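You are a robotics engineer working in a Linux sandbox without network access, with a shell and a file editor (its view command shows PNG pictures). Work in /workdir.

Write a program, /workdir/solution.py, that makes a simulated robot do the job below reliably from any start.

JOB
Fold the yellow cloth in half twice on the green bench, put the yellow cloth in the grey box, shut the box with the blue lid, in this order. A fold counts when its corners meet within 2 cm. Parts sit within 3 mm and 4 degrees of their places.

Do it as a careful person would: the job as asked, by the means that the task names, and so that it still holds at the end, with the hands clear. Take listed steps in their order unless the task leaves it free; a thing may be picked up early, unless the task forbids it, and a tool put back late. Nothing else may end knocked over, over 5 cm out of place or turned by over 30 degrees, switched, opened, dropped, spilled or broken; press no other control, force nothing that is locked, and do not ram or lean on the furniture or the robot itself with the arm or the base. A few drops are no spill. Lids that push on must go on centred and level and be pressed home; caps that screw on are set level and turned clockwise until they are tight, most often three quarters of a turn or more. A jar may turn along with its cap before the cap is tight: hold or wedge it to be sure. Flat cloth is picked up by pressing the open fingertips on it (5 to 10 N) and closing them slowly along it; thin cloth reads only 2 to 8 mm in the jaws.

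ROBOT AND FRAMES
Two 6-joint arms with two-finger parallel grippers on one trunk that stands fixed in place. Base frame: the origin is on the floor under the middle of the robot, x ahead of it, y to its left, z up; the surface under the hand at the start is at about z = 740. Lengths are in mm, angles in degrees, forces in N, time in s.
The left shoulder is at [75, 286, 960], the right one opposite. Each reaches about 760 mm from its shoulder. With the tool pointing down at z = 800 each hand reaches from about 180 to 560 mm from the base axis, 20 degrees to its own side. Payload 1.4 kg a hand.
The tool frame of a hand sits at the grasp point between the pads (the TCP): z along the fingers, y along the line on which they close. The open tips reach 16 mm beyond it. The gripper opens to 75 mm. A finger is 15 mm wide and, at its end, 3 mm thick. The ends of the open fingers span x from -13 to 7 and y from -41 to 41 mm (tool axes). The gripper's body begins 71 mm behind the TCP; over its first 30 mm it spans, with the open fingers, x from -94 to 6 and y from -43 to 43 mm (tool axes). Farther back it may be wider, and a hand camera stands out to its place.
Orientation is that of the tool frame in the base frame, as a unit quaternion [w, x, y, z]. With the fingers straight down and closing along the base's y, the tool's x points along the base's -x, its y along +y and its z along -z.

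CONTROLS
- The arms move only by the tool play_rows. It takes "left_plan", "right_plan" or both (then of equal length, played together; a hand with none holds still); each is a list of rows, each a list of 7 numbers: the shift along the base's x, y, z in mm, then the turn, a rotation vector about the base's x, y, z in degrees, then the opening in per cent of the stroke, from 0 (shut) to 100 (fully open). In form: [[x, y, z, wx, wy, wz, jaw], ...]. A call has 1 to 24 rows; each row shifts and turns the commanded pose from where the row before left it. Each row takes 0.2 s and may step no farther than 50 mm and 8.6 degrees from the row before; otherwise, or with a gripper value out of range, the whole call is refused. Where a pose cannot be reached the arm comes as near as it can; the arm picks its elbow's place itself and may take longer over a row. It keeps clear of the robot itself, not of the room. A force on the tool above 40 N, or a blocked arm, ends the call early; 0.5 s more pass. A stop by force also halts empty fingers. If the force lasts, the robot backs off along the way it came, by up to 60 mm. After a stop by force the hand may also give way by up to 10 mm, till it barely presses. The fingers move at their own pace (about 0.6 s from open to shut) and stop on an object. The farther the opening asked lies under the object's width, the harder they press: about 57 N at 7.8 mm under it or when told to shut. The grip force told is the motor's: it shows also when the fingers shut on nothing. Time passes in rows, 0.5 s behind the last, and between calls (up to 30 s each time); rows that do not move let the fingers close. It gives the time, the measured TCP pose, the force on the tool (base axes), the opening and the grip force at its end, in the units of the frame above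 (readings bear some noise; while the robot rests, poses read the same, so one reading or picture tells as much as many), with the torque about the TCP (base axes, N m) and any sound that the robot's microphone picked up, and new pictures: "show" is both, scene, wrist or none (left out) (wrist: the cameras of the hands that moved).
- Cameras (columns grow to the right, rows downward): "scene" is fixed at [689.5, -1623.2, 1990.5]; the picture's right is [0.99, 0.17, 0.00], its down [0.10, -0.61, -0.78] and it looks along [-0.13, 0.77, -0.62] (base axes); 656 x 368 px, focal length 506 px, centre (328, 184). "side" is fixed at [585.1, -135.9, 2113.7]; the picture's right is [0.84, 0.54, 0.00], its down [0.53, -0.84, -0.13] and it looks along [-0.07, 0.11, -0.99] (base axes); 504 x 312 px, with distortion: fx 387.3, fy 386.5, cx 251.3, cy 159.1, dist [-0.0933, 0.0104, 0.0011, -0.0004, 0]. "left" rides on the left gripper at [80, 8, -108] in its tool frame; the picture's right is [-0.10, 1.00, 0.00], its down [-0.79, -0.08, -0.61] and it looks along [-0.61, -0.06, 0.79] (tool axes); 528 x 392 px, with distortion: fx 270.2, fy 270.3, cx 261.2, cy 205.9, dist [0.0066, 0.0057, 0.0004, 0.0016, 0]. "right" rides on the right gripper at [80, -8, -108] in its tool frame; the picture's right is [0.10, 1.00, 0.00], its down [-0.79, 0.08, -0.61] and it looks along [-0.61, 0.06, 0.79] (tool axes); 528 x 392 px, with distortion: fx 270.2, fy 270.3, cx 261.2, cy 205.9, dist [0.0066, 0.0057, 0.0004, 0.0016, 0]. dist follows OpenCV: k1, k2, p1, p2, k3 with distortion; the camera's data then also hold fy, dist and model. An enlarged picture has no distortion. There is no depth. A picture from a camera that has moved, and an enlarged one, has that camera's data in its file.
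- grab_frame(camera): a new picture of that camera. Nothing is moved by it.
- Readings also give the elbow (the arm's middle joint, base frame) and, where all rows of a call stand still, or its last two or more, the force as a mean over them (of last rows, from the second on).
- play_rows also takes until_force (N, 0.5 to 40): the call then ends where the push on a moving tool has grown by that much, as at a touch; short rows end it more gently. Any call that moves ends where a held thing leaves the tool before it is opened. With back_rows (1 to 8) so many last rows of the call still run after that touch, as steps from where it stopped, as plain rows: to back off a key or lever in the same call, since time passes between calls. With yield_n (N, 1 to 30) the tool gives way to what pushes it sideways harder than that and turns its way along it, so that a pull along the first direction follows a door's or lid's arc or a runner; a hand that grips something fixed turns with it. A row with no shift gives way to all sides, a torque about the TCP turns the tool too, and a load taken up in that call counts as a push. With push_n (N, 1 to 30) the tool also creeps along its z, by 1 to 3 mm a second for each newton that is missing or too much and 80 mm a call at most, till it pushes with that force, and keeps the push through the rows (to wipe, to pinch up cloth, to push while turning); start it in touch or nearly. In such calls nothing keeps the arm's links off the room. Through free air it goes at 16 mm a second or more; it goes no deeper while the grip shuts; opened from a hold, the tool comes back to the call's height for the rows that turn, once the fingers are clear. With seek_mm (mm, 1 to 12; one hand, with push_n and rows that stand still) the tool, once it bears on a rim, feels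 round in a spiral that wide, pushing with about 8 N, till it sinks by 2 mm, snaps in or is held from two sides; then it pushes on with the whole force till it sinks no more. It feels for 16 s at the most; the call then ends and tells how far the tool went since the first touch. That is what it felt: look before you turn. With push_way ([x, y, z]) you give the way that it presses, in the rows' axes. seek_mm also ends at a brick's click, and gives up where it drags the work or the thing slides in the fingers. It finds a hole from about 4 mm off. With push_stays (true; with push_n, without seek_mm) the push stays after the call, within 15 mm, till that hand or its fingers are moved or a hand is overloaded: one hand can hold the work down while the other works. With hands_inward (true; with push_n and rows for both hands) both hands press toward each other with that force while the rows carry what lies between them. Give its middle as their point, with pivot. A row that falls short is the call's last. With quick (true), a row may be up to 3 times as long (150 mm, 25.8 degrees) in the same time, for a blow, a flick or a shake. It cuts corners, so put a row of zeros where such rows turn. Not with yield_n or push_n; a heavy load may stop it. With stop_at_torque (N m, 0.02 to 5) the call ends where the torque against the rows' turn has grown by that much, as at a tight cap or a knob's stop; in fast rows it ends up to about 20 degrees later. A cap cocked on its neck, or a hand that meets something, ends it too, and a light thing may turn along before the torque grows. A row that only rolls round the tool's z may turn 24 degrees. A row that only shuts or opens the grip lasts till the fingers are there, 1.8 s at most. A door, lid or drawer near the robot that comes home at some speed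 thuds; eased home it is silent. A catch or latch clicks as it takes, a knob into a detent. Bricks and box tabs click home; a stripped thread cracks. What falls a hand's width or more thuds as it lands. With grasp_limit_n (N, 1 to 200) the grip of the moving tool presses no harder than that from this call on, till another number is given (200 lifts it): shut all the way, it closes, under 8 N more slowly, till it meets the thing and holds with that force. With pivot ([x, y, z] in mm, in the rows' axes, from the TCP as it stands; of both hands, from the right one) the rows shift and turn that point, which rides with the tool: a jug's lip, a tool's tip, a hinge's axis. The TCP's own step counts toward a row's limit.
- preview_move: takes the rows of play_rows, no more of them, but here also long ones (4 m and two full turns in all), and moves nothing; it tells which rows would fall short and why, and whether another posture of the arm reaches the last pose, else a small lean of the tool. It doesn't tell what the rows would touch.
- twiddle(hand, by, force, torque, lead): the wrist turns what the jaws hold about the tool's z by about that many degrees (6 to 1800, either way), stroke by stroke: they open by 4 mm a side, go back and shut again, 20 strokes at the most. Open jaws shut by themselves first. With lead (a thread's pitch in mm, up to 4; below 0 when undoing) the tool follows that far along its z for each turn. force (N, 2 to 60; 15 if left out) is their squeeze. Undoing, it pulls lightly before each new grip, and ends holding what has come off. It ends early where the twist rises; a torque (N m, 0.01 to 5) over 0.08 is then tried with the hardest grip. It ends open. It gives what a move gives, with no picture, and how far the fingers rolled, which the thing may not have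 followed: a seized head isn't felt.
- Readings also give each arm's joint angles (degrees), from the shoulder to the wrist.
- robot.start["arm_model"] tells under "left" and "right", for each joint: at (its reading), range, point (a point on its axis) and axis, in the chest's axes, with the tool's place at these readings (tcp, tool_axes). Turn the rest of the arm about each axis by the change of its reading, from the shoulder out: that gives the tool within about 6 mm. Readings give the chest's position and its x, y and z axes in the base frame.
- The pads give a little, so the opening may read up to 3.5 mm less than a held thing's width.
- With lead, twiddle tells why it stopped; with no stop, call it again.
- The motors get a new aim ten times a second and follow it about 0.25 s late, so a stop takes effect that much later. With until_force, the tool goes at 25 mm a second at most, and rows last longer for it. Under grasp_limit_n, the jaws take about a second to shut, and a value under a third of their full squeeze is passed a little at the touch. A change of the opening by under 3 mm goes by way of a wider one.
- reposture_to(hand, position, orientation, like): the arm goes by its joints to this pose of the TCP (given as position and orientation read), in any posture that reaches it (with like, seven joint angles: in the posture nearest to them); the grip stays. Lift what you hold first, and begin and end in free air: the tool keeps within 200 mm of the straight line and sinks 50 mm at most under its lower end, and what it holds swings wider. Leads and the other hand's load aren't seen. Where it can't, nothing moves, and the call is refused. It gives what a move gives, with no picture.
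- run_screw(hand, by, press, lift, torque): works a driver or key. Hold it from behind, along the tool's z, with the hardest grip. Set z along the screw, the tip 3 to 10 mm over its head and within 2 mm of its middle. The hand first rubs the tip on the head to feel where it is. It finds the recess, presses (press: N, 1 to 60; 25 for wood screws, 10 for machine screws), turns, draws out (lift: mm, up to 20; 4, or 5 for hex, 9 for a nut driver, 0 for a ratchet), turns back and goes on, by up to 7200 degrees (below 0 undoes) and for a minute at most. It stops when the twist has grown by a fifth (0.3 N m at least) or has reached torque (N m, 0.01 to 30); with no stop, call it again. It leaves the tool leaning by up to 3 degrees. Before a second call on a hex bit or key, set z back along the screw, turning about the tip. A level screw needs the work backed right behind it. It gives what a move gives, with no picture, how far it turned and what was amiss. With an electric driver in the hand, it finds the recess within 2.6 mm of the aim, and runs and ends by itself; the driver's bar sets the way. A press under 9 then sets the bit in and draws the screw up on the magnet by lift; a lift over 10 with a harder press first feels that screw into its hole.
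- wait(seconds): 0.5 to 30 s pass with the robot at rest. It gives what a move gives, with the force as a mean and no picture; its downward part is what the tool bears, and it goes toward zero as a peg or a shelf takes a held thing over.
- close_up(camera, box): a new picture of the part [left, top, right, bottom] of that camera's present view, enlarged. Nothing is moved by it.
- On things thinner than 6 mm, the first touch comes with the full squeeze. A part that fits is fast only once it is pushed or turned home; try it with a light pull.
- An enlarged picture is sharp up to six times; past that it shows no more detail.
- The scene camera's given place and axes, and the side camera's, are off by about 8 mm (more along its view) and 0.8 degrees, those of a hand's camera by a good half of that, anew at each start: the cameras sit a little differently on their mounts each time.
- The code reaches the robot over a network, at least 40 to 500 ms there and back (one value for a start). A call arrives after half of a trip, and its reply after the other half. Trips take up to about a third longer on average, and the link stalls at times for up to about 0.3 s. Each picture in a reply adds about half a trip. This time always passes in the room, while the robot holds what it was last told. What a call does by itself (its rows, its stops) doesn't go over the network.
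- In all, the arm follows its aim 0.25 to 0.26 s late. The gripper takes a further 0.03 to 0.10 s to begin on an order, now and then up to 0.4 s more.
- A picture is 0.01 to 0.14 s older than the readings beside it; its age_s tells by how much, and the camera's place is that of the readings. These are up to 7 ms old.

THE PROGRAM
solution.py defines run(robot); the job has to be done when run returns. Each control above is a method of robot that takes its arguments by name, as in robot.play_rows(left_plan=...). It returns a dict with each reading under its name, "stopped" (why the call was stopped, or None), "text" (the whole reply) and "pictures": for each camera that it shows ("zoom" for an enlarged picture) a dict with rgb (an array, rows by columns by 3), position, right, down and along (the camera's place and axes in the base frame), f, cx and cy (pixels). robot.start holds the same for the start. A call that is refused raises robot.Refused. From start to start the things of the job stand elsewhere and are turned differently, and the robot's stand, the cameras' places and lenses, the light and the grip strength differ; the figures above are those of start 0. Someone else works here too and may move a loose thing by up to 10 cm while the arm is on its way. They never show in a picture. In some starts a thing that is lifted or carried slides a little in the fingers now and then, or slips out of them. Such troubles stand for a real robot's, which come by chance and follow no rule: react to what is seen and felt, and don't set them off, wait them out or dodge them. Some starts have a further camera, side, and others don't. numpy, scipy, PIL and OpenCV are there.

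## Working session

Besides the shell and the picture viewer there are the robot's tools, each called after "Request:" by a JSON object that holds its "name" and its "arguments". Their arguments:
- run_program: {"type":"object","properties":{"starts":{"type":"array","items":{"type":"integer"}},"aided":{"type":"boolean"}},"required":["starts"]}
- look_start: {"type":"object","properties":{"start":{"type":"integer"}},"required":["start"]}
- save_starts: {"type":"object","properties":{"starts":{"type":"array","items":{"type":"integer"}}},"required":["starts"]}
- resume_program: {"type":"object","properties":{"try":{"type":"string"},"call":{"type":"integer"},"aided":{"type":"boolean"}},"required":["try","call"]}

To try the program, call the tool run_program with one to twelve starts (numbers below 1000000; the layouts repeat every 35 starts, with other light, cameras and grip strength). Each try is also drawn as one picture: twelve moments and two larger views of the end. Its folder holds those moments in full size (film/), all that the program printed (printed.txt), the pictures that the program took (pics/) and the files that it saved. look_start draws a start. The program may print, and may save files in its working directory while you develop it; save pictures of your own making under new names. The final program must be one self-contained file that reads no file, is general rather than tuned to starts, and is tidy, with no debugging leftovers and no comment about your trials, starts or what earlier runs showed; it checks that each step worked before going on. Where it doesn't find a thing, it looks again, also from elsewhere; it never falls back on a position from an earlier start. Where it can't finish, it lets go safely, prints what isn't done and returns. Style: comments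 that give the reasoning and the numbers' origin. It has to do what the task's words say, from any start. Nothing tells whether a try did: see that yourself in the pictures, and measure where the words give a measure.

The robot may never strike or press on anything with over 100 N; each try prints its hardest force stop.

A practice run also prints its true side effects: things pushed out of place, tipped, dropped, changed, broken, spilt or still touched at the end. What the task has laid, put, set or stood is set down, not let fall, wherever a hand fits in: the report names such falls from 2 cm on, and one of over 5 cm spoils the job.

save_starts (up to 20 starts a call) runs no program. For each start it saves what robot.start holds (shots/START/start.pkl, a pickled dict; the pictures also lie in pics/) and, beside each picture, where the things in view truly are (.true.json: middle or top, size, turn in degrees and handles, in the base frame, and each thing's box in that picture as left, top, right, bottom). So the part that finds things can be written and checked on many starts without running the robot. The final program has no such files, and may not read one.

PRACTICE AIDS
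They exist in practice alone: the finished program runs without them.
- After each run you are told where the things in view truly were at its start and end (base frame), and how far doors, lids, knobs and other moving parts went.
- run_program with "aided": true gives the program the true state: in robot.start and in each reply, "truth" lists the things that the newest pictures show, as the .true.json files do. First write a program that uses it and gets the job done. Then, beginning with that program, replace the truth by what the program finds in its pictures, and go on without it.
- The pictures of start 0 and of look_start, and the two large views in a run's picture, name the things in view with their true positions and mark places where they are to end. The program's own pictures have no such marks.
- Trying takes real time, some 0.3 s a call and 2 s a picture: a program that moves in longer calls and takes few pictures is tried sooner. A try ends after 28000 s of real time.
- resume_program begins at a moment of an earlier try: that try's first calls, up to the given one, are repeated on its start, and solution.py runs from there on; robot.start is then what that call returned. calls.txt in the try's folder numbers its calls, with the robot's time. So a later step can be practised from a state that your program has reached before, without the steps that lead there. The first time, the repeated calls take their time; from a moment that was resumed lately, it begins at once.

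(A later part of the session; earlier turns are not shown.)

```bash
cd /workdir; sed -n 420,720p src/a_base.py; cat src/b_job.py
```

```text
    def square(x):
        sides = np.linalg.norm(x.reshape(4, 2) - np.roll(x.reshape(4, 2), 1, axis=0), axis=1)
        return np.r_[(sides - sides.mean()) / 4, (np.linalg.norm(x[:2] - x[4:6]) - np.linalg.norm(x[2:4] - x[6:])) / 10]

    def anchor_block(arm):
        angles = np.mean([view.angles for view in views if view.arm is arm], axis=0)
        read, moments = arm.chain(angles)[0], arm.moments(angles)
        return lambda x: (arm.chain(angles + arm.slack(angles, x, moments))[0] + x[15:] - read) / 4

    blocks += [(square, np.arange(8))] + [(anchor_block(arm), own[arm]) for arm in arms]
    for view in views:
        play = sum(map(len, mean)) + np.arange(6)
        mean.append(np.zeros(6))
        sigma.append(PLAY)
        pixels = view.cloth_border()
        near = np.linalg.norm(view.on_level(pixels, bench) - corners.mean(axis=0), axis=1) < 300
        edges.append((edge_block(view, view.rays(pixels[near]), view.arm.moments(view.angles)),
                      np.r_[np.arange(shape), own[view.arm], play]))
        blocks += [(apex_block(view, sign, view.rays([pixel])[0]), own[view.arm])
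                   for sign, pixel in finger_apexes(view).items()]
    x = fit(edges + blocks, np.concatenate(mean), np.concatenate(sigma), [60, 40, 25, 15, 10, 6, 4, 3, 2, 2, 2, 2])
    for arm in arms:
        arm.errors = x[own[arm]]
    misses = [np.percentile(np.abs(f(x[i])), 75) * 0.7 if len(f(x[i])) else 0.0 for f, i in edges]
    play = np.abs([x[i[-6:]] / PLAY for _, i in edges]).max()
    note("calibrate", x[8], np.round(misses, 2).tolist(), play, len(blocks) - 3)  #D
    return Sheet(np.c_[x[:8].reshape(4, 2), np.full(4, x[8])], x[9:shape].reshape(4, -1)), max(misses) < 1.5 and play < 4


def spot_slab(views, slab, height, least=0.25):
    """Rough pose of the box or lid: a square rimmed with its colour, with green all round it."""
    counts = np.zeros((3, GRID[..., 0].size))
    for view in views:
        pixels = view.pixels(GRID + UP * height)
        counts += [view.at(mask, pixels) for mask in (getattr(view, slab.colour), view.yellow, view.green)]
    seen = counts.sum(axis=0).reshape(GRID.shape[:2]) > 0
    own, yellow, green = (counts / (counts.sum(axis=0) + 1e-6)).reshape(3, *GRID.shape[:2]).astype(np.float32)
    reach = np.arange(-38, 39) * CELL
    offsets = np.stack(np.meshgrid(reach, reach, 0.0, indexing="ij"), -1)[:, :, 0]
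    best = 0.0, None
    for yaw in range(-42, 48, 6):
        out = np.abs(offsets @ turn(UP * yaw)).max(axis=-1) - slab.half
        score = 1.0
        for share, low, high in ((own + yellow, -slab.half - 1, -2), (own, -18, -2), (green + 0.4 * ~seen, 2, 18)):
            zone = ((out > low) & (out < high)).astype(np.float32)
            score = score * cv2.filter2D(share.astype(np.float32), -1, zone / zone.sum(), borderType=cv2.BORDER_CONSTANT)
        if score.max() > best[0]:
            best = score.max(), (GRID.reshape(-1, 3)[score.argmax()] + UP * height, turn(UP * yaw))
    note("spot", slab.name, best[0], best[1] and (best[1][0], bearing(best[1][1][:, 0])))  #D
    return best[1] if best[0] > least else None


def trace_slab(views, slab, guess, sigma, gate=25.0):
    """Fits the silhouette; gives the pose and how many of the four sides were seen to fit."""
    rays = [view.rays(view.rim(slab.colour)) @ view.axes.T for view in views]
    eyes = np.vstack([np.tile(view.place, (len(own), 1)) for view, own in zip(views, rays)])
    rays = np.vstack(rays)
    steep = rays[:, 2] < -0.3
    eyes, rays = eyes[steep], rays[steep]

    def pose(x):
        return guess[0] + x[:3], turn(x[3:]) @ guess[1]

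    def grazes(x):
        place, rot = pose(x)
        start, way = (eyes - place) @ rot, rays @ rot
        depth = (np.linspace(0, -slab.depth, 2 + int(slab.depth / 6)) - start[:, 2:]) / way[:, 2:]
        points = start[:, None, :2] + way[:, None, :2] * depth[..., None]
        corner = np.abs(points) - (slab.half - slab.radius)
        out = np.linalg.norm(np.maximum(corner, 0), axis=-1) + np.minimum(corner.max(axis=-1), 0) - slab.radius
        return out.min(axis=1), points[np.arange(len(out)), out.argmin(axis=1)]

    near = np.abs(grazes(np.zeros(6))[0]) < gate
    eyes, rays = eyes[near], rays[near]
    x = fit([(lambda x: grazes(x)[0], np.arange(6))], np.zeros(6), sigma, [15, 10, 6, 3, 2, 1, 1, 0.7])
    out, points = grazes(x)
    points = points[np.abs(out) < 1.5]
    sides = np.bincount(np.round(np.arctan2(points[:, 1], points[:, 0]) / (np.pi / 2)).astype(int) % 4, minlength=4)
    note("trace", slab.name, pose(x)[0], turn_vector(pose(x)[1]), sides, len(out), np.round(np.median(np.abs(out)), 2) if len(out) else None)  #D
    return pose(x), int((sides >= 10).sum())


def between(a, b, t):
    return a[0] + t * (b[0] - a[0]), turn(t * turn_vector(b[1] @ a[1].T)) @ a[1]


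def viewpoint(arm, target, distance, yaw, tilt=0.0, ahead=22.0):
    """A pose from which the hand camera sees the target, `ahead` degrees off the tool's z."""
    outward = heading(bearing(target - arm.base))
    for spare in (20, 0):
        for extra in range(0, 60, 5):
            rot = turn(np.cross(outward, UP) * extra) @ hand_axes(yaw, tilt)
            sight = rot @ [-np.sin(np.radians(ahead)), 0, np.cos(np.radians(ahead))]
            tip = target - distance * sight + rot @ (TIP - arm.mount[0])
            if arm.reaches(tip, rot) and arm.reaches(tip + spare * outward, rot):
                return tip, rot
    return None


class Rig:
    def __init__(self, robot):
        self.robot = robot
        self.left, self.right = self.arms = [Arm(name, robot.start) for name in ("left", "right")]
        self.fixed = [name for name in ("scene", "side") if name in robot.start["pictures"]]
        self.bench = 740.0
        self.reply = robot.start
        self.free = np.zeros(GRID.shape[:2], bool)
        self.places = {"cloth": None, "box": None, "lid": None}
        self.size = None

    def play(self, commands, jaws=None, **options):
        """commands: arm -> list of commanded poses, one for each row."""
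        count, done = len(next(iter(commands.values()))), 0
        while done < count:
            part, plans = range(done, min(done + 24, count)), {}
            for arm, poses in commands.items():
                rows = plans[arm.name + "_plan"] = []
                for k in part:
                    arm.jaw = arm.jaw if jaws is None else jaws[k]
                    step = np.r_[poses[k][0] - arm.command[0], turn_vector(poses[k][1] @ arm.command[1].T)]
                    step /= max(1.0, np.linalg.norm(step[:3]) / 49, np.linalg.norm(step[3:]) / 8.5)
                    rows.append([*step.tolist(), float(np.clip(100 * arm.jaw / STROKE, 0, 100))])
                    arm.command = arm.command[0] + step[:3], turn(step[3:]) @ arm.command[1]
            self.reply = self.robot.play_rows(**plans, **options)
            for arm in self.arms:
                arm.read(self.reply)
            stopped, done = self.reply["stopped"] or "", part.stop
            if stopped or "out of reach" in self.reply["text"]:
                note("STOPPED", self.reply["time_s"], [k.replace("out of reach, approached as far as the arm can","short")[:105] for k in self.reply["text"].split("\n") if not re.match("(left|right|chest|time)[_ ][a-z_ ]*:|stops so|.*joints allow", k)], [a.width for a in commands])  #D
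                far = any(float(mm) > 12 for mm in re.findall(r"short by ([\d.]+) mm", self.reply["text"]))
                far = far or any(np.linalg.norm(arm.chain(arm.angles)[0] - arm.command[0]) > 40 for arm in commands) and not stopped
                for arm in commands:
                    if stopped or far or arm.name + " hand out of reach" in self.reply["text"]:
                        arm.command, arm.adrift = arm.chain(arm.angles)[:2], True
                row = re.search(r"row (\d+)", stopped)
                if row and "left the tool" in stopped and all(arm.width > EMPTY for arm in commands):
                    done = min(part.start + int(row.group(1)), count - 1)
                elif stopped or far:
                    return False
        return True

    def follow(self, tracks, speed, jaw=None, **options):
        """tracks: arm -> commanded poses to pass through; speed in mm/s."""
        tracks = {arm: [arm.command] + list(track) for arm, track in tracks.items()}
        cost = np.max([[max(np.linalg.norm(b[0] - a[0]) / (0.2 * speed),
                            np.linalg.norm(turn_vector(b[1] @ a[1].T)) / min(8.0, 0.1 * speed), 1e-6)
                        for a, b in zip(track, track[1:])] for track in tracks.values()], axis=0)
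        marks = np.r_[0, np.cumsum(cost)]
        pace = np.ones(int(np.ceil(marks[-1])) + 1)
        pace[0] = pace[-1] = 0.5
        where = np.interp(np.cumsum(pace) / pace.sum() * marks[-1], marks, np.arange(len(marks)))
        legs = np.minimum(where.astype(int), len(cost) - 1)
        commands = {arm: [between(track[k], track[k + 1], w - k) for k, w in zip(legs, where)]
                    for arm, track in tracks.items()}
        return self.play(commands, None if jaw is None else [jaw] * len(where), **options)

    def move(self, stations, speed=100.0, jaw=None):
        """stations: a list of dicts arm -> (tip, axes), passed in straight lines."""
        if not self.follow({arm: [arm.order(*poses[arm]) for poses in stations] for arm in stations[0]}, speed, jaw):
            raise Trouble("a move was cut short")

    def swing(self, goals, jaw=None, speed=220.0):
        tracks = {}
        for arm, (tip, rot) in goals.items():
            arm.trim = np.zeros(6)
            goal = arm.aim(tip, rot)
            track = [arm.chain(arm.angles + t * (goal - arm.angles))[:2] for t in np.linspace(0, 1, 9)]
            floor = min(track[0][0][2], track[-1][0][2])
            tracks[arm] = [(place + UP * max(0.0, floor - place[2]), axes) for place, axes in track[1:]]
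        if not self.follow(tracks, speed, jaw):
            return False
        for arm in goals:
            if arm.adrift:
                self.anchor(arm)
        return True

    def travel(self, goals, jaw=None):
        for speed in (220.0, 150.0, 100.0):
            if self.swing(goals, jaw, speed):
                return
            if self.reply["stopped"]:
                break
        raise Trouble("a hand did not get to its place")

    def allows(self, stations):
        """Asks the robot whether it would pass these stations clear of itself."""
        plans = {}
        for arm in stations[0]:
            if any(arm.solve(poses[arm][0] - poses[arm][1] @ TIP, poses[arm][1]) is None for poses in stations):
                return False
            track = [arm.command] + [arm.order(*poses[arm]) for poses in stations]
            plans[arm.name + "_plan"] = [[*(b[0] - a[0]).tolist(), *turn_vector(b[1] @ a[1].T).tolist(), min(100.0, 100 * arm.jaw / STROKE)]
                                         for a, b in zip(track, track[1:])]
        text = self.robot.preview_move(**plans)["text"]
        if "fall short" in text: note("preview", text[:150])  #D
        return "fall short" not in text

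    def anchor(self, arm):
        x, y, z, w = Rotation.from_matrix(arm.command[1]).as_quat()
        try:
            self.reply = self.robot.reposture_to(hand=arm.name, position=arm.command[0].tolist(), orientation=[w, x, y, z],
                                                 like=self.reply[arm.name + "_joint angles"])
        except self.robot.Refused:
            return
        arm.read(self.reply)
        arm.adrift = False

    def settle(self, poses, tolerance=1.0):
        for _ in range(3):
            off = {arm: pose for arm, pose in poses.items()
                   if np.linalg.norm((arm.tip() - pose[0]) * [1, 1, 0.5]) > tolerance
                   or np.linalg.norm(turn_vector(arm.pose()[1] @ pose[1].T)) > 0.5 * tolerance}
            if not off:
                break
            for arm, pose in off.items():
                arm.trim = np.clip(arm.trim + 0.8 * (arm.aim(*pose) - arm.angles), -2, 2)
            self.play({arm: [arm.order(*pose)] * 2 for arm, pose in off.items()})
        show(self, "settled", list(poses), poses)  #D

    def press(self, poses, force):
        tracks = {arm: [arm.order(tip - UP, rot), arm.order(tip, rot, -force * UP)] for arm, (tip, rot) in poses.items()}
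        if not self.follow(tracks, 40.0):
            raise Trouble("the hand met something on its way down")

    def hold(self, arms, jaws):
        return self.play({arm: [arm.command] * len(jaws) for arm in arms}, jaws)

    def home(self, arm):
        return np.array([280.0, arm.side * 330.0, self.bench + 220]), hand_axes()

    def look(self, arm):
        return View(self.robot.grab_frame(camera=arm.name)["pictures"][arm.name], arm)

    def look_fixed(self):
        return [View(self.robot.grab_frame(camera=name)["pictures"][name]) for name in self.fixed]

    def chart(self, views):
        free, taken = False, False
        for view in views:
            pixels = view.pixels(GRID + UP * self.bench)
            free = free | view.at(view.green | view.yellow, pixels)
            taken = taken | view.at(view.blue | view.grey, pixels)
        self.free = np.where(free | taken, free, self.free.ravel()).reshape(self.free.shape)

    def room(self):
        """A function: how far points lie inside the free part of the bench (below 0: outside)."""
        free = ndimage.binary_closing(self.free, iterations=2)
        depth = CELL * (ndimage.distance_transform_edt(free) - ndimage.distance_transform_edt(~free))
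        return lambda points: ndimage.map_coordinates(depth, ((points - GRID[0, 0])[:, :2] / CELL).T, order=1, mode="nearest")

    def gap(self, points):
        """How near the points come to the box, the lid or its knob."""
        least = np.inf
        for slab in (BOX, LID):
            pose = self.places[slab.name]
            if pose is not None:
                local = (points - pose[0]) @ pose[1]
                for half, top in ((slab.half, 0.0), (KNOB, slab.knob)):
                    out = np.c_[np.abs(local[:, :2]) - half, local[:, 2] - top]
                    least = min(least, (np.linalg.norm(np.maximum(out, 0), axis=1) + np.minimum(out.max(axis=1), 0)).min())
        return least


def hull(stations, jaw):
    """Points on the outside of the hands at these stations."""
    local = np.array([(x, sign * max(half, jaw / 2 + 4), z) for z, low, high, half in HULL
                      for x in np.linspace(low, high, 5) for sign in (-1, 0, 1)]) - TIP
    return np.vstack([tip + local @ rot.T for poses in stations for tip, rot in poses.values()])


def eased(poses):
    return {arm: (tip, arm.ease(tip, rot)[0]) for arm, (tip, rot) in poses.items()}


def shifted(poses, shift):
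    return {arm: (tip + shift, rot) for arm, (tip, rot) in poses.items()}


def raised(poses, height):
    return eased(shifted(poses, UP * height))



# (forward, outward, distance, yaw, tilt, ahead)
SURVEY = [(0, 120, 380, -10, 0, 18), (0, 120, 330, -95, 0, 20), (60, 130, 260, 45, -10, 15),
          (40, 90, 230, -25, 20, 31), (-90, 160, 260, -50, 0, 15)]
SEARCH = [(400, 150), (600, 150), (400, 400), (600, 400)]


def view_from(rig, goals):
    goals = {arm: goal for arm, goal in goals.items() if goal is not None}
    if goals:
        rig.swing(goals, STROKE)
        rig.hold(list(goals), [STROKE])
    return [rig.look(arm) for arm in goals]


def search(rig, finder):
    """Looks all over the bench till the finder gives something."""
    views = rig.look_fixed()
    for x, y in SEARCH:
        found = finder(views)
        if found is not None:
            return found
        views += view_from(rig, {arm: viewpoint(arm, np.array([x, arm.side * y, rig.bench]), 400, 0) for arm in rig.arms})
    return finder(views)


def note_slabs(rig, views, least):
    rig.chart(views)
    for slab in (BOX, LID):
        rig.places[slab.name] = spot_slab(views, slab, rig.bench + slab.top, least) or rig.places[slab.name]


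def survey(rig):
    for _ in range(3):
        corners = search(rig, lambda views: find_cloth(views, rig.bench))
        if corners is None:
            raise Trouble("the cloth is not to be seen")
        views = []
        for forward, outward, distance, yaw, tilt, ahead in SURVEY:
            views += view_from(rig, {arm: viewpoint(arm, corners.mean(axis=0) + [forward, arm.side * outward, 0],
                                                    distance, arm.side * yaw, tilt, ahead) for arm in rig.arms})
        corners = find_cloth(views, rig.bench)
        if corners is None:
            continue
        sheet, agreed = calibrate(rig.arms, views, corners, rig.bench)
        if agreed:
            rig.bench = sheet.middle[2]
            for view in views:
                view.place, view.axes = view.arm.camera(view.angles)
            note_slabs(rig, views, 0.25)
            rig.places["cloth"], rig.size = sheet.middle, sheet.lengths.mean()
            return sheet
        for arm in rig.arms:
            arm.errors = ERROR_MEAN.copy()
    raise Trouble("the pictures of the cloth do not agree")


def inspect(rig):
    for _ in range(3):
        middle = rig.places["cloth"]
        views = view_from(rig, {arm: viewpoint(arm, middle + [0, arm.side * 120, 0], 350, -65 * arm.side, ahead=19) for arm in rig.arms})
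        note_slabs(rig, views, 0.45)
        sheet = trace_sheet(views, rig.bench, 10.0)
        if sheet is None:
            corners = search(rig, lambda views: find_cloth(views, rig.bench))
            if corners is None:
                break
            rig.places["cloth"] = corners.mean(axis=0)
            continue
        rig.places["cloth"] = sheet.middle
        note("inspect", np.round(sheet.corners[:, :2]).tolist(), sheet.lengths); draw(rig, views, sheet, "inspect")  #D
        if np.linalg.norm(sheet.middle - middle) < 50:
            return sheet
    raise Trouble("the cloth is not to be seen")


def locate(rig, slab, arm, height=None):
    """The box or lid as one hand's camera sees it from above."""
    height = rig.bench + slab.top if height is None else height
    for _ in range(4):
        guess = rig.places[slab.name] or search(rig, lambda views: spot_slab(views, slab, height))
        if guess is None:
            break
        views = view_from(rig, {arm: viewpoint(arm, guess[0], 310, 0, -10, 21)})
        for view in views: keep(view.rgb, "locate")  #D
        pose = rig.places[slab.name] = spot_slab(views, slab, height) if views else None
        if pose is not None and np.linalg.norm(pose[0] - guess[0]) < 40:
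            pose, sides = trace_slab(views, slab, pose, [10, 10, 1.5, 0.2, 0.2, 5])
            if sides >= 3:
                rig.chart(views)
                rig.places[slab.name] = pose
                return pose, views[0]
    raise Trouble(f"the {slab.name} is not to be seen")


def lies_still(views, sheet):
    points = np.array([sheet.on_edge(k, share) - 9 * sheet.normals[k] + 2 * UP for k in range(4) for share in np.linspace(0.1, 0.9, 9)])
    return sum(view.at(view.green, view.pixels(points)).sum() for view in views) < 3


def extent(view, start, way):
    """How far the cloth reaches from a point along a way, or None where its end is hidden."""
    steps = np.arange(40, 200, 1.0)
    pixels = view.pixels(start + np.outer(steps, way))
    yellow, green = view.at(view.yellow, pixels), view.at(view.green, pixels)
    if not yellow.any():
        return None
    last = np.nonzero(yellow)[0].max()
    return steps[last] if green[last:last + 12].any() else None


def edge_shift(view, point, inward, half, height):
    """How far inward of a point the cloth's outline passes, or None where it is not seen there."""
    seen = view.on_level(view.cloth_border(1), point[2] + height) - point
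    seen = seen[(np.abs(seen @ np.cross(UP, inward)) < half) & (np.abs(seen @ inward) < 16)]
    return np.median(seen @ inward) if len(seen) >= 8 else None
```

```bash
cd /workdir; sed -n 1,420p src/c_cloth.py
```

```text
def pair(rig, middle, angle, span, tilts, lean=0.0):
    across = heading(angle + 90)
    return {arm: (middle + arm.side * span / 2 * across, turn(-lean * across) @ hand_axes(angle - 90 * arm.side, tilt))
            for arm, tilt in zip(rig.arms, tilts)}


def in_reach(poses, spare):
    return all(arm.reaches(tip + 8 * UP + spare * way, rot, 4.0)
               for arm, (tip, rot) in poses.items() for way in (unit((tip - arm.base) * [1, 1, 0]), -AHEAD))


def pinch(rig, grips, opening):
    """Shuts the pressing fingers slowly; where they stall on the way, presses less and shuts them again."""
    for lift in (0, 2):
        if lift:
            note("stalled", [arm.width for arm in grips])  #D
            rig.move([shifted(grips, lift * UP)], 40)
        rig.hold(list(grips), list(np.linspace(opening, 0, 2 + int(opening / 6))[1:]) + [0, 0])
        opening = max(arm.width for arm in grips)
        if opening < 14:
            break
    for arm in grips:
        arm.trim = np.zeros(6)


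def part(rig, poses):
    """Takes the hands up and away from each other."""
    rig.move([raised({arm: (tip + 40 * rot[:, 0] * [1, 1, 0], rot) for arm, (tip, rot) in poses.items()}, 70)], 70)


def unpinch(rig, grips, opening, force):
    rig.press(grips, force)
    rig.hold(list(grips), list(np.linspace(0, opening + 8, 8)[1:]) + [opening + 8])
    rig.move([grips, raised(grips, 30)], 70)
    part(rig, shifted(grips, 30 * UP))


def carry(rig, stations, speed):
    rig.move([eased(poses) for poses in stations], speed)
    show(rig, "carry", list(stations[0]), stations[-1])  #D
    if min(arm.width for arm in stations[0]) < EMPTY:
        raise Trouble("the cloth slipped out of the fingers")


def sheet_line(sheet):
    left = sheet.facing(heading(90))
    ends = [sheet.on_edge(k) - 12 * sheet.normals[k] for k in (left, (left + 2) % 4)]
    line = ends[0] - ends[1]
    return (ends[0] + ends[1]) / 2 + UP, bearing(line) - 90, np.linalg.norm(line)


def sheet_tilts(rig, middle, angle, span, spare):
    return next((np.array(tilts, float) for tilts in ((15, 15), (24, 15), (15, 24), (24, 24))
                 if in_reach(pair(rig, middle, angle, span, tilts), spare)), None)


def drag(rig, stations, force):
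    """Slides the cloth over the bench under the fingertips."""
    stations = [eased(poses) for poses in stations]
    rig.travel(raised(stations[0], 80), 20)
    rig.move([raised(stations[0], 7)], 70)
    rig.press(stations[0], force)
    tracks = {arm: [arm.order(*b[arm], force * (0.7 * unit(b[arm][0] - a[arm][0]) - UP)) for a, b in zip(stations, stations[1:])]
              for arm in stations[0]}
    rig.follow(tracks, 50)
    show(rig, "dragged", list(tracks), stations[-1])  #D
    rig.move([stations[-1], raised(stations[-1], 80)], 70)


def sheet_site(rig, sheet):
    room, radius = rig.room(), rig.size / math.sqrt(2)
    ring = np.array([radius * heading(angle) for angle in range(0, 360, 6)])
    sites = [np.array([x, y, rig.bench]) for x in range(390, 490, 10) for y in range(-120, 125, 5)
             if x >= min(460, sheet.middle[0] - 50)]
    site = min(sites, key=lambda site: 2 * max(0, radius + 5 - rig.gap(site[None])) + 0.5 * max(0, -room(site + ring).min())
               + 0.1 * np.linalg.norm(site - sheet.middle))
    note("spin site", site, rig.gap(site[None]) - radius, room(site + ring).min())  #D
    return site


def draw_near(rig, sheet, site):
    near = sheet.facing(-AHEAD)
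    poses = {arm: (sheet.on_edge(near, 0.5 - 0.37 * arm.side) - 15 * sheet.normals[near] + UP, hand_axes()) for arm in rig.arms}
    rig.places["cloth"] = site
    drag(rig, [shifted(poses, t * (site - sheet.middle)) for t in np.linspace(0, 1, 6)], 5)


def turn_sheet(rig, sheet):
    site = sheet_site(rig, sheet)
    if sheet.middle[0] - site[0] > 50:
        draw_near(rig, sheet, site)
        return
    yaw, stations = bearing(packet_ahead(sheet)), []
    for t in np.linspace(0, 1, 13):
        middle = sheet.middle + min(1, 3 * t) * (site - sheet.middle) + UP
        angle = (1 - t) * yaw + (t - 0.5) * rig.owed
        stations.append({arm: (middle + arm.side * 135 * heading(angle + 90), hand_axes(angle)) for arm in rig.arms})
    rig.places["cloth"], rig.owed = site, 0
    drag(rig, stations, 4)


def strip_laying(rig, site, angle, span):
    way, across, drop, drag = heading(angle), heading(angle + 90), rig.size / 2 - 3, P["drag1"]
    end, path = site + way * (drop - rig.size / 4), []
    for back, high, aside, slope, lean in (
            (drop + drag + 10, drop + 15, P["sa"] + P["sb"], P["slope1"], 0), (drop + drag - 5, drop - 8, P["sb"], P["slope1"], 6),
            (drag + 20, 30, 0, 0, 10), (drag, 20, 0, 0, 10), (0, 16, 0, 0, 10)):
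        poses = pair(rig, end - back * way + high * UP + aside * across, angle, span, (10, 10), -lean)
        path.append({arm: (tip - UP * arm.side * slope / 2, turn(UP * toe) @ rot) for (arm, (tip, rot)), toe in zip(poses.items(), P["toes"])})
    return path


def strip_site(rig):
    room, size, sites = rig.room(), rig.size, []
    for angle in (-40, -45, -50):
        way, across = heading(angle), heading(angle + 90)
        rim = np.array([a * way + b * across for a in (-size / 4 - P["drag1"], -size / 4, 0, size / 4)
                        for b in np.linspace(-size / 2, size / 2, 9)])
        for x in range(380, 510, 10):
            for y in range(-100, 110, 10):
                site = np.array([x, y, rig.bench])
                grips = pair(rig, site + UP, angle + 90, size / 2 - 15, (P["near"], P["far"]))
                if in_reach(grips, 12):
                    cost = (1.5 * max(0, 12 - room(site + rim[9:]).min()) + 2 * max(0, 12 - rig.gap(site + rim))
                            + 20 * max(0, 15 - rig.gap(hull([grips], STROKE)))
                            + 0.5 * abs(abs(angle) - 45) + 0.1 * math.hypot(x - 410, y - 10))
                    sites.append((cost, site, angle))
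    plans = []
    for cost, site, angle in sorted(sites, key=lambda choice: choice[0]):
        path = strip_laying(rig, site, angle, size - 16)
        path.append(shifted(path[-1], 30 * heading(angle) - 10 * UP))
        strain = max(arm.ease(*pose)[1] for poses in path[::5] for arm, pose in poses.items())
        if strain < np.inf:
            path = [eased(poses) for poses in path]
            gap = rig.gap(hull(path, 30))
            if gap > 0:
                plans.append((cost + 0.5 * strain + 20 * max(0, 12 - gap), site, angle, path))
        if sum(plan[0] < cost + 25 for plan in plans) >= 20:
            break
    for cost, site, angle, path in sorted(plans, key=lambda plan: plan[0]):
        if rig.allows(path):
            note("strip site", cost, site, angle)  #D
            return site, angle
    raise Trouble("there is no room to lay the cloth")


def reaches_from(rig, arm, inward, way):
    start = arm.tip() * [1, 1, 0] + UP * (rig.bench + 2) + inward
    view = rig.look(arm)
    return [extent(view, start, sign * way) for sign in (-1, 1)]


def fold_sheet(rig, sheet):
    middle, angle, span = sheet_line(sheet)
    tilts, opening = sheet_tilts(rig, middle, angle, span, 4), P["open1"]
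    if tilts is None:
        draw_near(rig, sheet, sheet_site(rig, sheet))
        return
    rig.travel(raised(pair(rig, middle, angle, span + 40, tilts), 100), opening)
    site, final = strip_site(rig)
    views = [rig.look(arm) for arm in rig.arms]
    if not lies_still(views, sheet):
        raise Trouble("the cloth has been moved")
    sheet = trace_sheet(views, rig.bench, 1.5, sheet.corners)
    middle, angle, span = sheet_line(sheet)
    grips = pair(rig, middle, angle, span, tilts)
    grips = {arm: (tip + off * heading(angle), rot) for (arm, (tip, rot)), off in zip(grips.items(), P["offs"])}
    rig.move([raised(grips, 60), shifted(grips, 7 * UP)], 80)
    rig.settle(shifted(grips, 7 * UP))
    if not lies_still([rig.look(arm) for arm in rig.arms], sheet):
        raise Trouble("the cloth has been moved")
    rig.press(grips, 7)
    pinch(rig, grips, opening)
    flaps = [length for arm in rig.arms for length in reaches_from(rig, arm, -14 * arm.side * heading(angle + 90), heading(angle))]
    note("extent", flaps, [arm.width for arm in rig.arms])  #D
    if not all(EMPTY < arm.width < 10 for arm in rig.arms):
        unpinch(rig, grips, opening, 7)
        raise Trouble("the fingers did not get the cloth")
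    rig.move([grips], 80)
    span = max(span + 8, rig.size - 20)
    path = strip_laying(rig, site, final, span)
    over = np.mean([tip for tip, _ in path[0].values()], axis=0)
    top = over[2] - middle[2]
    carry(rig, [pair(rig, middle + high * UP, angle, span, tilts) for high in (15, 60, 100, top)], 70)
    start = middle + top * UP
    carry(rig, [pair(rig, start + t * (over - start) + 35 * math.sin(math.pi * t) ** 0.5 * UP, angle + t * (final - angle),
                     span, tilts + t * (10 - tilts)) for t in (0.15, 0.5, 0.85)] + [path[0]], 90)
    rig.places["cloth"] = site
    carry(rig, path[1:], 50)
    way, jaws = heading(final), [5, 10, 16, 24, 30]
    track = [eased(shifted(path[-1], way * jaw / 2)) for jaw in jaws]
    rig.play({arm: [arm.order(*poses[arm]) for poses in track] for arm in rig.arms}, jaws)
    end = shifted(path[-1], way * (15 + P["push"]) - P["down"] * UP)
    rig.move([eased(end), raised(end, 22), raised(end, 70)], 60)


def packet_laying(rig, site, span):
    drop, drag = rig.size / 2 - 32, P["drag"]
    end, path = site - AHEAD * (drop - rig.size / 4), []
    for back, high, aside, lean, slope in (
            (drop + drag + 10, drop + 12, P["diag"], 22, 0), (drop + drag - 30, drop - 14, P["diag"], 26, P["slope"]),
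            (drag - 5, 34, 0, 45, P["slope"]), (drag - 30, 22, 0, 45, 0), (0, 16, 0, 45, 0)):
        poses = pair(rig, end + [back, aside, high], P["twist"] * (high > 50), span - P["slack"], (P["ct"], P["ct"]), lean)
        path.append({arm: (tip - UP * arm.side * slope / 2, turn(UP * toe) @ rot) for (arm, (tip, rot)), toe in zip(poses.items(), P["toes2"])})
    return path


def packet_site(rig):
    room, box, quarter = rig.room(), rig.places["box"], rig.size / 4
    rim = np.array([[a, b, 0] for a in (-quarter, 0, quarter, quarter + P["drag"]) for b in (-quarter, 0, quarter + 10)])
    wanted = np.array([np.clip(box[0][0], 440, 460), max(-30, box[0][1] + BOX.half + quarter + 150), rig.bench])
    sites = [wanted + [x, y, 0] for x in range(-30, 40, 10) for y in range(-40, 70, 10)]
    sites.sort(key=lambda site: 3 * max(0, 20 - room(site + rim).min()) + np.linalg.norm(site - wanted))
    for site in sites[:30]:
        path = [eased(poses) for poses in packet_laying(rig, site, 2 * quarter - 30)]
        if rig.gap(hull(path, 30)) > 10 and rig.allows(path):
            note("packet site", site, site - wanted)  #D
            return site
    raise Trouble("there is no room to lay the cloth")


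def strip_ends(rig, strip):
    """The middles of the strip's open edge (left hand) and of its spine (right hand), and the way between them."""
    near = strip.facing(heading(135))
    out = unit(strip.normals[near] - strip.normals[near - 2])
    centre = (strip.on_edge((near + 1) % 4) + strip.on_edge((near + 3) % 4)) / 2
    return {arm: centre + out * ((strip.on_edge(k % 4) - centre) @ out) + along * np.cross(out, UP)
            for arm, k, along in zip(rig.arms, (near, near + 2), P["al"])}, out


def strip_tilts(ends, far=12):
    edge, spine = ends.values()
    return np.array([30, far]) + max(0.0, 131 + P["i"] + P["si"] + 0.5 * sum(P["yaws"]) - np.linalg.norm(edge - spine)) / 4


def strip_grips(rig, ends, insets, high, far=12):
    edge, spine = ends.values()
    out, tilts = unit(edge - spine), strip_tilts(ends, far)
    a, b = edge - insets[0] * out, spine + insets[1] * out
    poses = pair(rig, (a + b) / 2 + high * UP, bearing(out) - 90, (a - b) @ out, tilts)
    return eased({arm: (tip, turn(-yaw * UP) @ rot) for (arm, (tip, rot)), yaw in zip(poses.items(), P["yaws"])})


def pinch_strip(rig, ends, out):
    left, right = ends
    near = strip_grips(rig, ends, (-6, -4), 26)
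    rig.move([near], 80)
    rig.settle(near, 2)
    for arm, inward in zip(ends, (-out, out)):
        view = rig.look(arm)
        shift = edge_shift(view, ends[arm], inward, 40, 1)
        keep(view.rgb, "edge")  #D
        note("edge again", arm.name, shift)  #D
        if shift is None and arm is left:
            raise Trouble("the cloth has been moved")
        ends[arm] = ends[arm] + (5.0 if shift is None else shift) * inward
    insets = P["i"], P["si"]
    grips = strip_grips(rig, ends, insets, 1)
    far = np.cross(out, UP)
    first = {**grips, left: (grips[left][0] - P["drift"] * far * P["pre"], grips[left][1])}
    rig.move([shifted(first, 9 * UP)], 60)
    if P["ol"] < STROKE:
        rig.hold([left], [P["ol"]] * 2)
    rig.settle(shifted(first, 9 * UP))
    rig.press({left: first[left]}, P["f"])
    rig.press({right: grips[right]}, P["force"])
    pinch(rig, {right: grips[right]}, STROKE)
    note("extentr", reaches_from(rig, right, 30 * out, np.cross(out, UP))); tz(rig, right, right.tip() + 15 * out, 50)  #D
    span = np.linalg.norm(grips[left][0] - grips[right][0])
    slack = span - math.sqrt(span ** 2 - (STROKE / 2) ** 2 - P["h"] ** 2)
    rig.move([{right: strip_grips(rig, ends, (0, P["si"] + inward), high, tilt)[right]}
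              for inward, high, tilt in ((3, 1, 14), (slack, P["h"], 22))], 40)
    tz(rig, left, ends[left] + 8 * UP, 50)  #D
    if P["drift"]:
        shares = list(np.linspace(0, 1, 14)[1:]) + [1, 1]
        rig.play({left: [left.order(first[left][0] + t * P["drift"] * far, first[left][1], -P["f"] * UP + 2 * far) for t in shares]}, [P["ol"] * (1 - t) for t in shares])
        note("drifted", (left.tip() - first[left][0]) @ far)
        left.trim = np.zeros(6)
    else:
        trim = left.trim
        pinch(rig, {left: grips[left]}, P["ol"])
    if P["reopen"]:
        note("extentq", reaches_from(rig, left, -30 * out, np.cross(out, UP)), left.width)
        width, lift = P["reopen"]
        left.trim = trim
        rig.hold([left], list(np.linspace(0, width, 7)[1:]) + [width])
        rig.move([shifted({left: grips[left]}, lift * UP)], 40)
        note("lifted", left.tip()[2] - rig.bench)
        pinch(rig, shifted({left: grips[left]}, lift * UP), width)
    tz(rig, left, left.tip() + 15 * out, 50); note("yaws", [round(wrap(bearing(grips[a][1][:, 1]) - bearing(out) - 90, 180), 1) for a in rig.arms], round(bearing(out)))  #D
    flaps = [length for length in reaches_from(rig, left, -30 * out, np.cross(out, UP)) if length is not None]
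    note("extents", flaps, left.width, right.width)  #D
    if not (1.5 < left.width < 14 and 1.5 < right.width < 14 and max(flaps, default=0) < rig.size / 2 - 14):
        unpinch(rig, grips, STROKE, P["force"])
        raise Trouble("the fingers did not get both layers")
    rig.move([{left: grips[left]}], 40)
    return grips


def fold_strip(rig, strip):
    if rig.places["box"] is None:
        locate(rig, BOX, rig.right)
    ends, out = strip_ends(rig, strip)
    rig.travel(strip_grips(rig, ends, (-10, -10), 70), STROKE)
    site = rig.site = packet_site(rig)
    a, b = (tip for tip, _ in pinch_strip(rig, ends, out).values())
    middle, angle, span = (a + b) / 2, bearing(out) - 90, np.linalg.norm(a - b)
    path = packet_laying(rig, site, span)
    over = np.mean([tip for tip, _ in path[0].values()], axis=0)
    top = over[2] - middle[2]
    carry(rig, [pair(rig, middle + high * UP, angle, span, tilts) for high, tilts in ((30, strip_tilts(ends, 22)), (60, (P["ct"], P["ct"])), (100, (P["ct"], P["ct"])), (top, (P["ct"], P["ct"])))], 70)
    start = middle + top * UP
    carry(rig, [pair(rig, start + t * (over - start) + 25 * math.sin(math.pi * t) ** 0.5 * UP, (1 - t) * angle, span, (P["ct"], P["ct"]), t * 22)
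                for t in (0.15, 0.5, 0.85)] + [path[0]], 90)
    rig.places["cloth"] = site
    carry(rig, path[1:], 50)
    stage(rig, 3, site)  #D
    rig.hold(rig.arms, [5, 10, 16, 16])
    backs, jaws = (5, 12, 20, 28, 36, 44, 50, 50), (18, 22, 28, 36, 44, 52, 56, 56)
    track = [eased({arm: (tip - back * rot[:, 2], rot) for arm, (tip, rot) in eased(path[-1]).items()}) for back in backs]
    rig.play({arm: [arm.order(*poses[arm]) for poses in track] for arm in rig.arms}, jaws)
    part(rig, track[-1])


def folds(rig, sheet):
    """How often the cloth is halved, by the lengths of its outline."""
    sides = sorted((sheet.lengths[:2] + sheet.lengths[2:]) / 2 / rig.size)
    if not all(0.4 < side < 0.6 or side > 0.85 for side in sides):
        raise Trouble("the cloth lies crumpled")
    return sum(side < 0.6 for side in sides)


def fold(rig):
    if rig.size is None:
        sheet = survey(rig)
        bulges = sheet.bows[:, ::2] @ (2 / np.pi / np.arange(1, EDGE_TERMS + 1, 2))
        note("bulges", np.roll((bulges - np.roll(bulges, 2)) / 2, -sheet.facing(AHEAD)))  #D
        rig.owed = P["spin"]
    else:
        sheet = inspect(rig)
    count = folds(rig, sheet)
    stage(rig, count, sheet)  #D
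    if count == 0 and rig.owed:
        turn_sheet(rig, sheet)
    elif count < 2:
        (fold_sheet, fold_strip)[count](rig, sheet)
    return count == 2


def outline_tips(rig, view, centre, ahead):
    """The pointed corners of the cloth's outline round a place, as (ahead, left) of it."""
    steps = np.arange(-50, 50, 0.25)
    grid = centre + steps[None, :, None] * ahead + steps[:, None, None] * np.cross(UP, ahead)
    pixels = np.clip(view.pixels(grid), 0, view.rgb.shape[1::-1])
    box = np.r_[pixels.min(axis=0), pixels.max(axis=0)].round().astype(int).tolist()
    zoom = View(rig.robot.close_up(camera=view.arm.name, box=box)["pictures"]["zoom"], view.arm)
    flat = cv2.remap(zoom.rgb, zoom.pixels(grid).reshape(*grid.shape[:2], 2).astype(np.float32), None,
                     cv2.INTER_LINEAR, borderMode=cv2.BORDER_REPLICATE)
    red, _, blue = cv2.split(cv2.GaussianBlur(flat.astype(np.float32), (0, 0), 1.0))
    cloth = red - blue > max(15, 0.3 * np.percentile(red - blue, 90))
    if not 0.15 < cloth.mean() < 0.6:
        raise Trouble("the cloth has been moved")
    contour = max(cv2.findContours(cloth.astype(np.uint8), cv2.RETR_EXTERNAL, cv2.CHAIN_APPROX_NONE)[0], key=len)
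    outline = ndimage.gaussian_filter1d(steps[contour[::-1, 0]], 1.5, axis=0, mode="wrap")
    ways = bearing((outline - np.roll(outline, 7, axis=0)).T)
    bend = wrap(np.roll(ways, -7) - ways)
    tips = outline[(bend > 28) & (bend == ndimage.maximum_filter1d(bend, 15, mode="wrap")) & (np.abs(outline).max(axis=1) < 46)]
    keep(flat, "tips"); tips_picture(flat, tips)  #D
    return tips


def corner_miss(tips):
    """How far the loose corners lie apart; below 0 where the top one has been drawn back too far."""
    if len(tips) < 2:
        return 0.0
    ahead, left = max((np.abs(a - b) for a in tips for b in tips), key=np.linalg.norm)
    return math.copysign(math.hypot(ahead, left), left - 1.5 * ahead)


def packet_ahead(packet):
    """The way from the packet's crease to its far edge, from all four edges."""
    far = packet.facing(AHEAD)
    return unit(sum(turn(90 * k * UP) @ packet.normals[far - k] for k in range(4)))


def measure_corners(rig, packet):
    arm, ahead = rig.left, packet_ahead(packet)
    outward = turn(45 * UP) @ ahead
    centre = max(packet.corners, key=lambda corner: corner @ outward) - 12 * outward + 3 * UP
    goal = viewpoint(arm, centre, 200, -115, 0, 18)
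    if goal is None:
        raise Trouble("the corners of the cloth are out of sight")
    view = view_from(rig, {arm: goal, rig.right: rig.home(rig.right)})[0]
    tips = outline_tips(rig, view, centre, ahead)
    note("tips", corner_miss(tips), np.round(tips).tolist())  #D
    return corner_miss(tips)


def draw_top(rig, packet):
    arm, ahead, opening = rig.left, packet_ahead(packet), P["to"]
    aside = np.cross(UP, ahead)
    corner = max(packet.corners, key=lambda corner: corner @ (ahead + aside))
    grip = eased({arm: (corner - P["ta"] * ahead - P["tb"] * aside + 3 * UP, hand_axes(bearing(ahead), 12))})
    way = turn(P["tw"] * UP) @ ahead
    rig.travel({**raised(grip, 70), rig.right: rig.home(rig.right)}, opening)
    rig.move([shifted(grip, 14 * UP)], 70)
    rig.settle(shifted(grip, 14 * UP), 2)
    rig.press(grip, P["tf"])
    trim = arm.trim
    pinch(rig, grip, opening)
    arm.trim = trim
    note("top", arm.width)  #D
    rig.move([shifted(grip, 12 * UP + pull * way) for pull in (0, P["td"] + 4)], 30)
    tz(rig, arm, arm.tip() - 10 * UP, 60)  #D
    end = shifted(grip, P["td"] * way)
    rig.press(end, P["tf"])
    rig.hold([arm], list(np.linspace(0, opening + 4, 7)[1:]) + [opening + 4])
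    rig.move([shifted(end, 10 * UP), raised(end, 70)], 60)
```

```bash
cd /workdir; sed -n 420,900p src/c_cloth.py
```

```text
def spine_grip(arm, pin, inward, jaw, high=0.0):
    roll = math.degrees(math.asin(4 / max(jaw, 28)))
    return eased({arm: (pin - jaw / 2 * inward + high * UP, turn(roll * np.cross(inward, UP)) @ hand_axes(bearing(inward) - 90, 15))})


def take_packet(rig, packet, draw, opening):
    arm, inward = rig.right, np.cross(UP, packet_ahead(packet))
    spine = packet.middle + inward * ((packet.on_edge(packet.facing(-inward)) - packet.middle) @ inward)
    pin = spine + (opening - 6) * inward + 2 * UP
    rig.travel({**spine_grip(arm, pin, inward, opening, 70), rig.left: rig.home(rig.left)}, STROKE)
    near = spine_grip(arm, pin - 8 * inward, inward, opening, 32)
    rig.move([near], 70)
    rig.settle(near, 2)
    shift = edge_shift(rig.look(arm), spine, inward, 25, 2)
    note("edge again", shift)  #D
    pin = pin + (shift or 0.0) * inward
    near = spine_grip(arm, pin, inward, opening, 16)
    rig.move([near], 60, opening)
    rig.settle(near)
    rig.press(spine_grip(arm, pin, inward, opening), 5)
    jaws = list(np.linspace(opening, 0, 2 + opening // 5)[1:]) + [0, 0]
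    track = [spine_grip(arm, pin - draw * (1 - jaw / opening) * inward, inward, max(jaw, 8)) for jaw in jaws]
    rig.play({arm: [arm.order(*poses[arm], 2 * inward - 5 * UP) for poses in track]}, jaws)
    note("gather", opening, draw, arm.width, (arm.tip() - pin) @ inward)  #D
    arm.trim = np.zeros(6)
    rig.move(track[-1:], 60)
    if not 2 < arm.width < 20:
        raise Trouble("the fingers did not get the cloth")
    return track[-1][arm][0], inward


def swing_packet(rig, grip, inward, over, final):
    """Peels the packet off the bench and takes it, hanging, to where the laying begins."""
    arm, yaw = rig.right, bearing(inward) - 90
    rise = [grip + up * UP + along * inward for up, along in ((15, 0), (70, 10), (over[2] - grip[2] + 4, 30))]
    carry(rig, [{arm: (place, hand_axes(yaw, 15))} for place in rise], 70)
    carry(rig, [{arm: (rise[-1] + t * (over - rise[-1]), hand_axes(yaw + t * (final - yaw), 15))} for t in (0.25, 0.5, 0.75, 1)], 80)


def trail(end, final, stations):
    return [end + back * heading(final + 90) + high * UP for back, high in stations]


def lay_packet(rig, places, final):
    arm, rot = rig.right, hand_axes(final, 15)
    rig.places["cloth"] = places[-1] * [1, 1, 0] + rig.bench * UP + 30 * heading(final + 90)
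    carry(rig, [{arm: (place, rot)} for place in places], 50)
    jaws = [10, 15, 20, 26, 32, 36, 36]
    track = [eased({arm: (places[-1] + (jaw - 8) / 2 * heading(final - 90) - 4 * UP, rot)}) for jaw in jaws]
    rig.play({arm: [arm.order(*poses[arm]) for poses in track]}, jaws)
    rig.move([raised(track[-1], 40), raised(track[-1], 80)], 60)


def rehang(rig, packet, draw):
    grip, inward = take_packet(rig, packet, draw, P["pw"])
    d = P["rdrag"]
    places = trail(rig.site - [0, 75 - P["pw"] + 12, 0], 0, ((105 + d, P["top"]), (100 + d, 100), (50 + d, 55), (20 + d / 2, 30), (0, 14)))
    swing_packet(rig, grip, inward, places[0], 0)
    lay_packet(rig, places, 0)


def box_trail(rig, box):
    final = wrap(bearing(box[1][:, 0]), 90)
    end = box[0] * [1, 1, 0] + (rig.bench + 4) * UP + (42 - 0.7 * (P["pw2"] - 50)) * heading(final - 90)
    return trail(end, final, ((190, 120), (152, 100), (95, 78), (45, 45), (15, 24), (0, 14))), final


def pack(rig, packet, box, draw):
    arm = rig.right
    grip, inward = take_packet(rig, packet, draw, P["pw2"])
    places, final = box_trail(rig, box)
    swing_packet(rig, grip, inward, places[0], final)
    view = rig.look(arm)
    keep(view.rgb, "hang"); spot_slab([view], BOX, box[0][2]); trace_slab([view], BOX, box, [10, 10, 1.5, 0.2, 0.2, 5])  #D
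    lay_packet(rig, places, final)


def tuck(rig, box, over):
    """Draws cloth that lies over the rim in, with a fingertip on the cloth inside."""
    arm = rig.right
    side = box[1] @ np.r_[np.clip(over[:2], -52, 52), 0]
    start = {arm: ((box[0] + side) * [1, 1, 0] + UP * (rig.bench + 10), hand_axes(0, 15))}
    end = shifted(start, -40 * unit(side))
    rig.travel(raised(start, 90), 0)
    rig.move([eased(start)], 50)
    rig.follow({arm: [arm.order(*eased(poses)[arm], -3 * UP) for poses in (start, end)]}, 30)
    rig.move([raised(end, 10), raised(end, 90)], 60)


def stow(rig):
    box, view = locate(rig, BOX, rig.right)
    rows, columns = np.nonzero(ndimage.binary_opening(view.yellow, iterations=2))
    seen = (view.on_level(np.c_[columns, rows], box[0][2]) - box[0]) @ box[1]
    out = np.abs(seen[:, :2]).max(axis=1) - BOX.half
    note("in box", (out < -3).sum(), ((out > -3) & (out < 40)).sum(), out[out < 40].max() if (out < 40).any() else None)  #D
    if (out < -3).sum() < 2000:
        pack(rig, inspect(rig), box, 0)
        stage(rig, 4, None)  #D
        return False
    over = seen[(out > -3) & (out < 40)]
    if len(over) > 15:
        tuck(rig, box, over.mean(axis=0))
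    return len(over) <= 15
```

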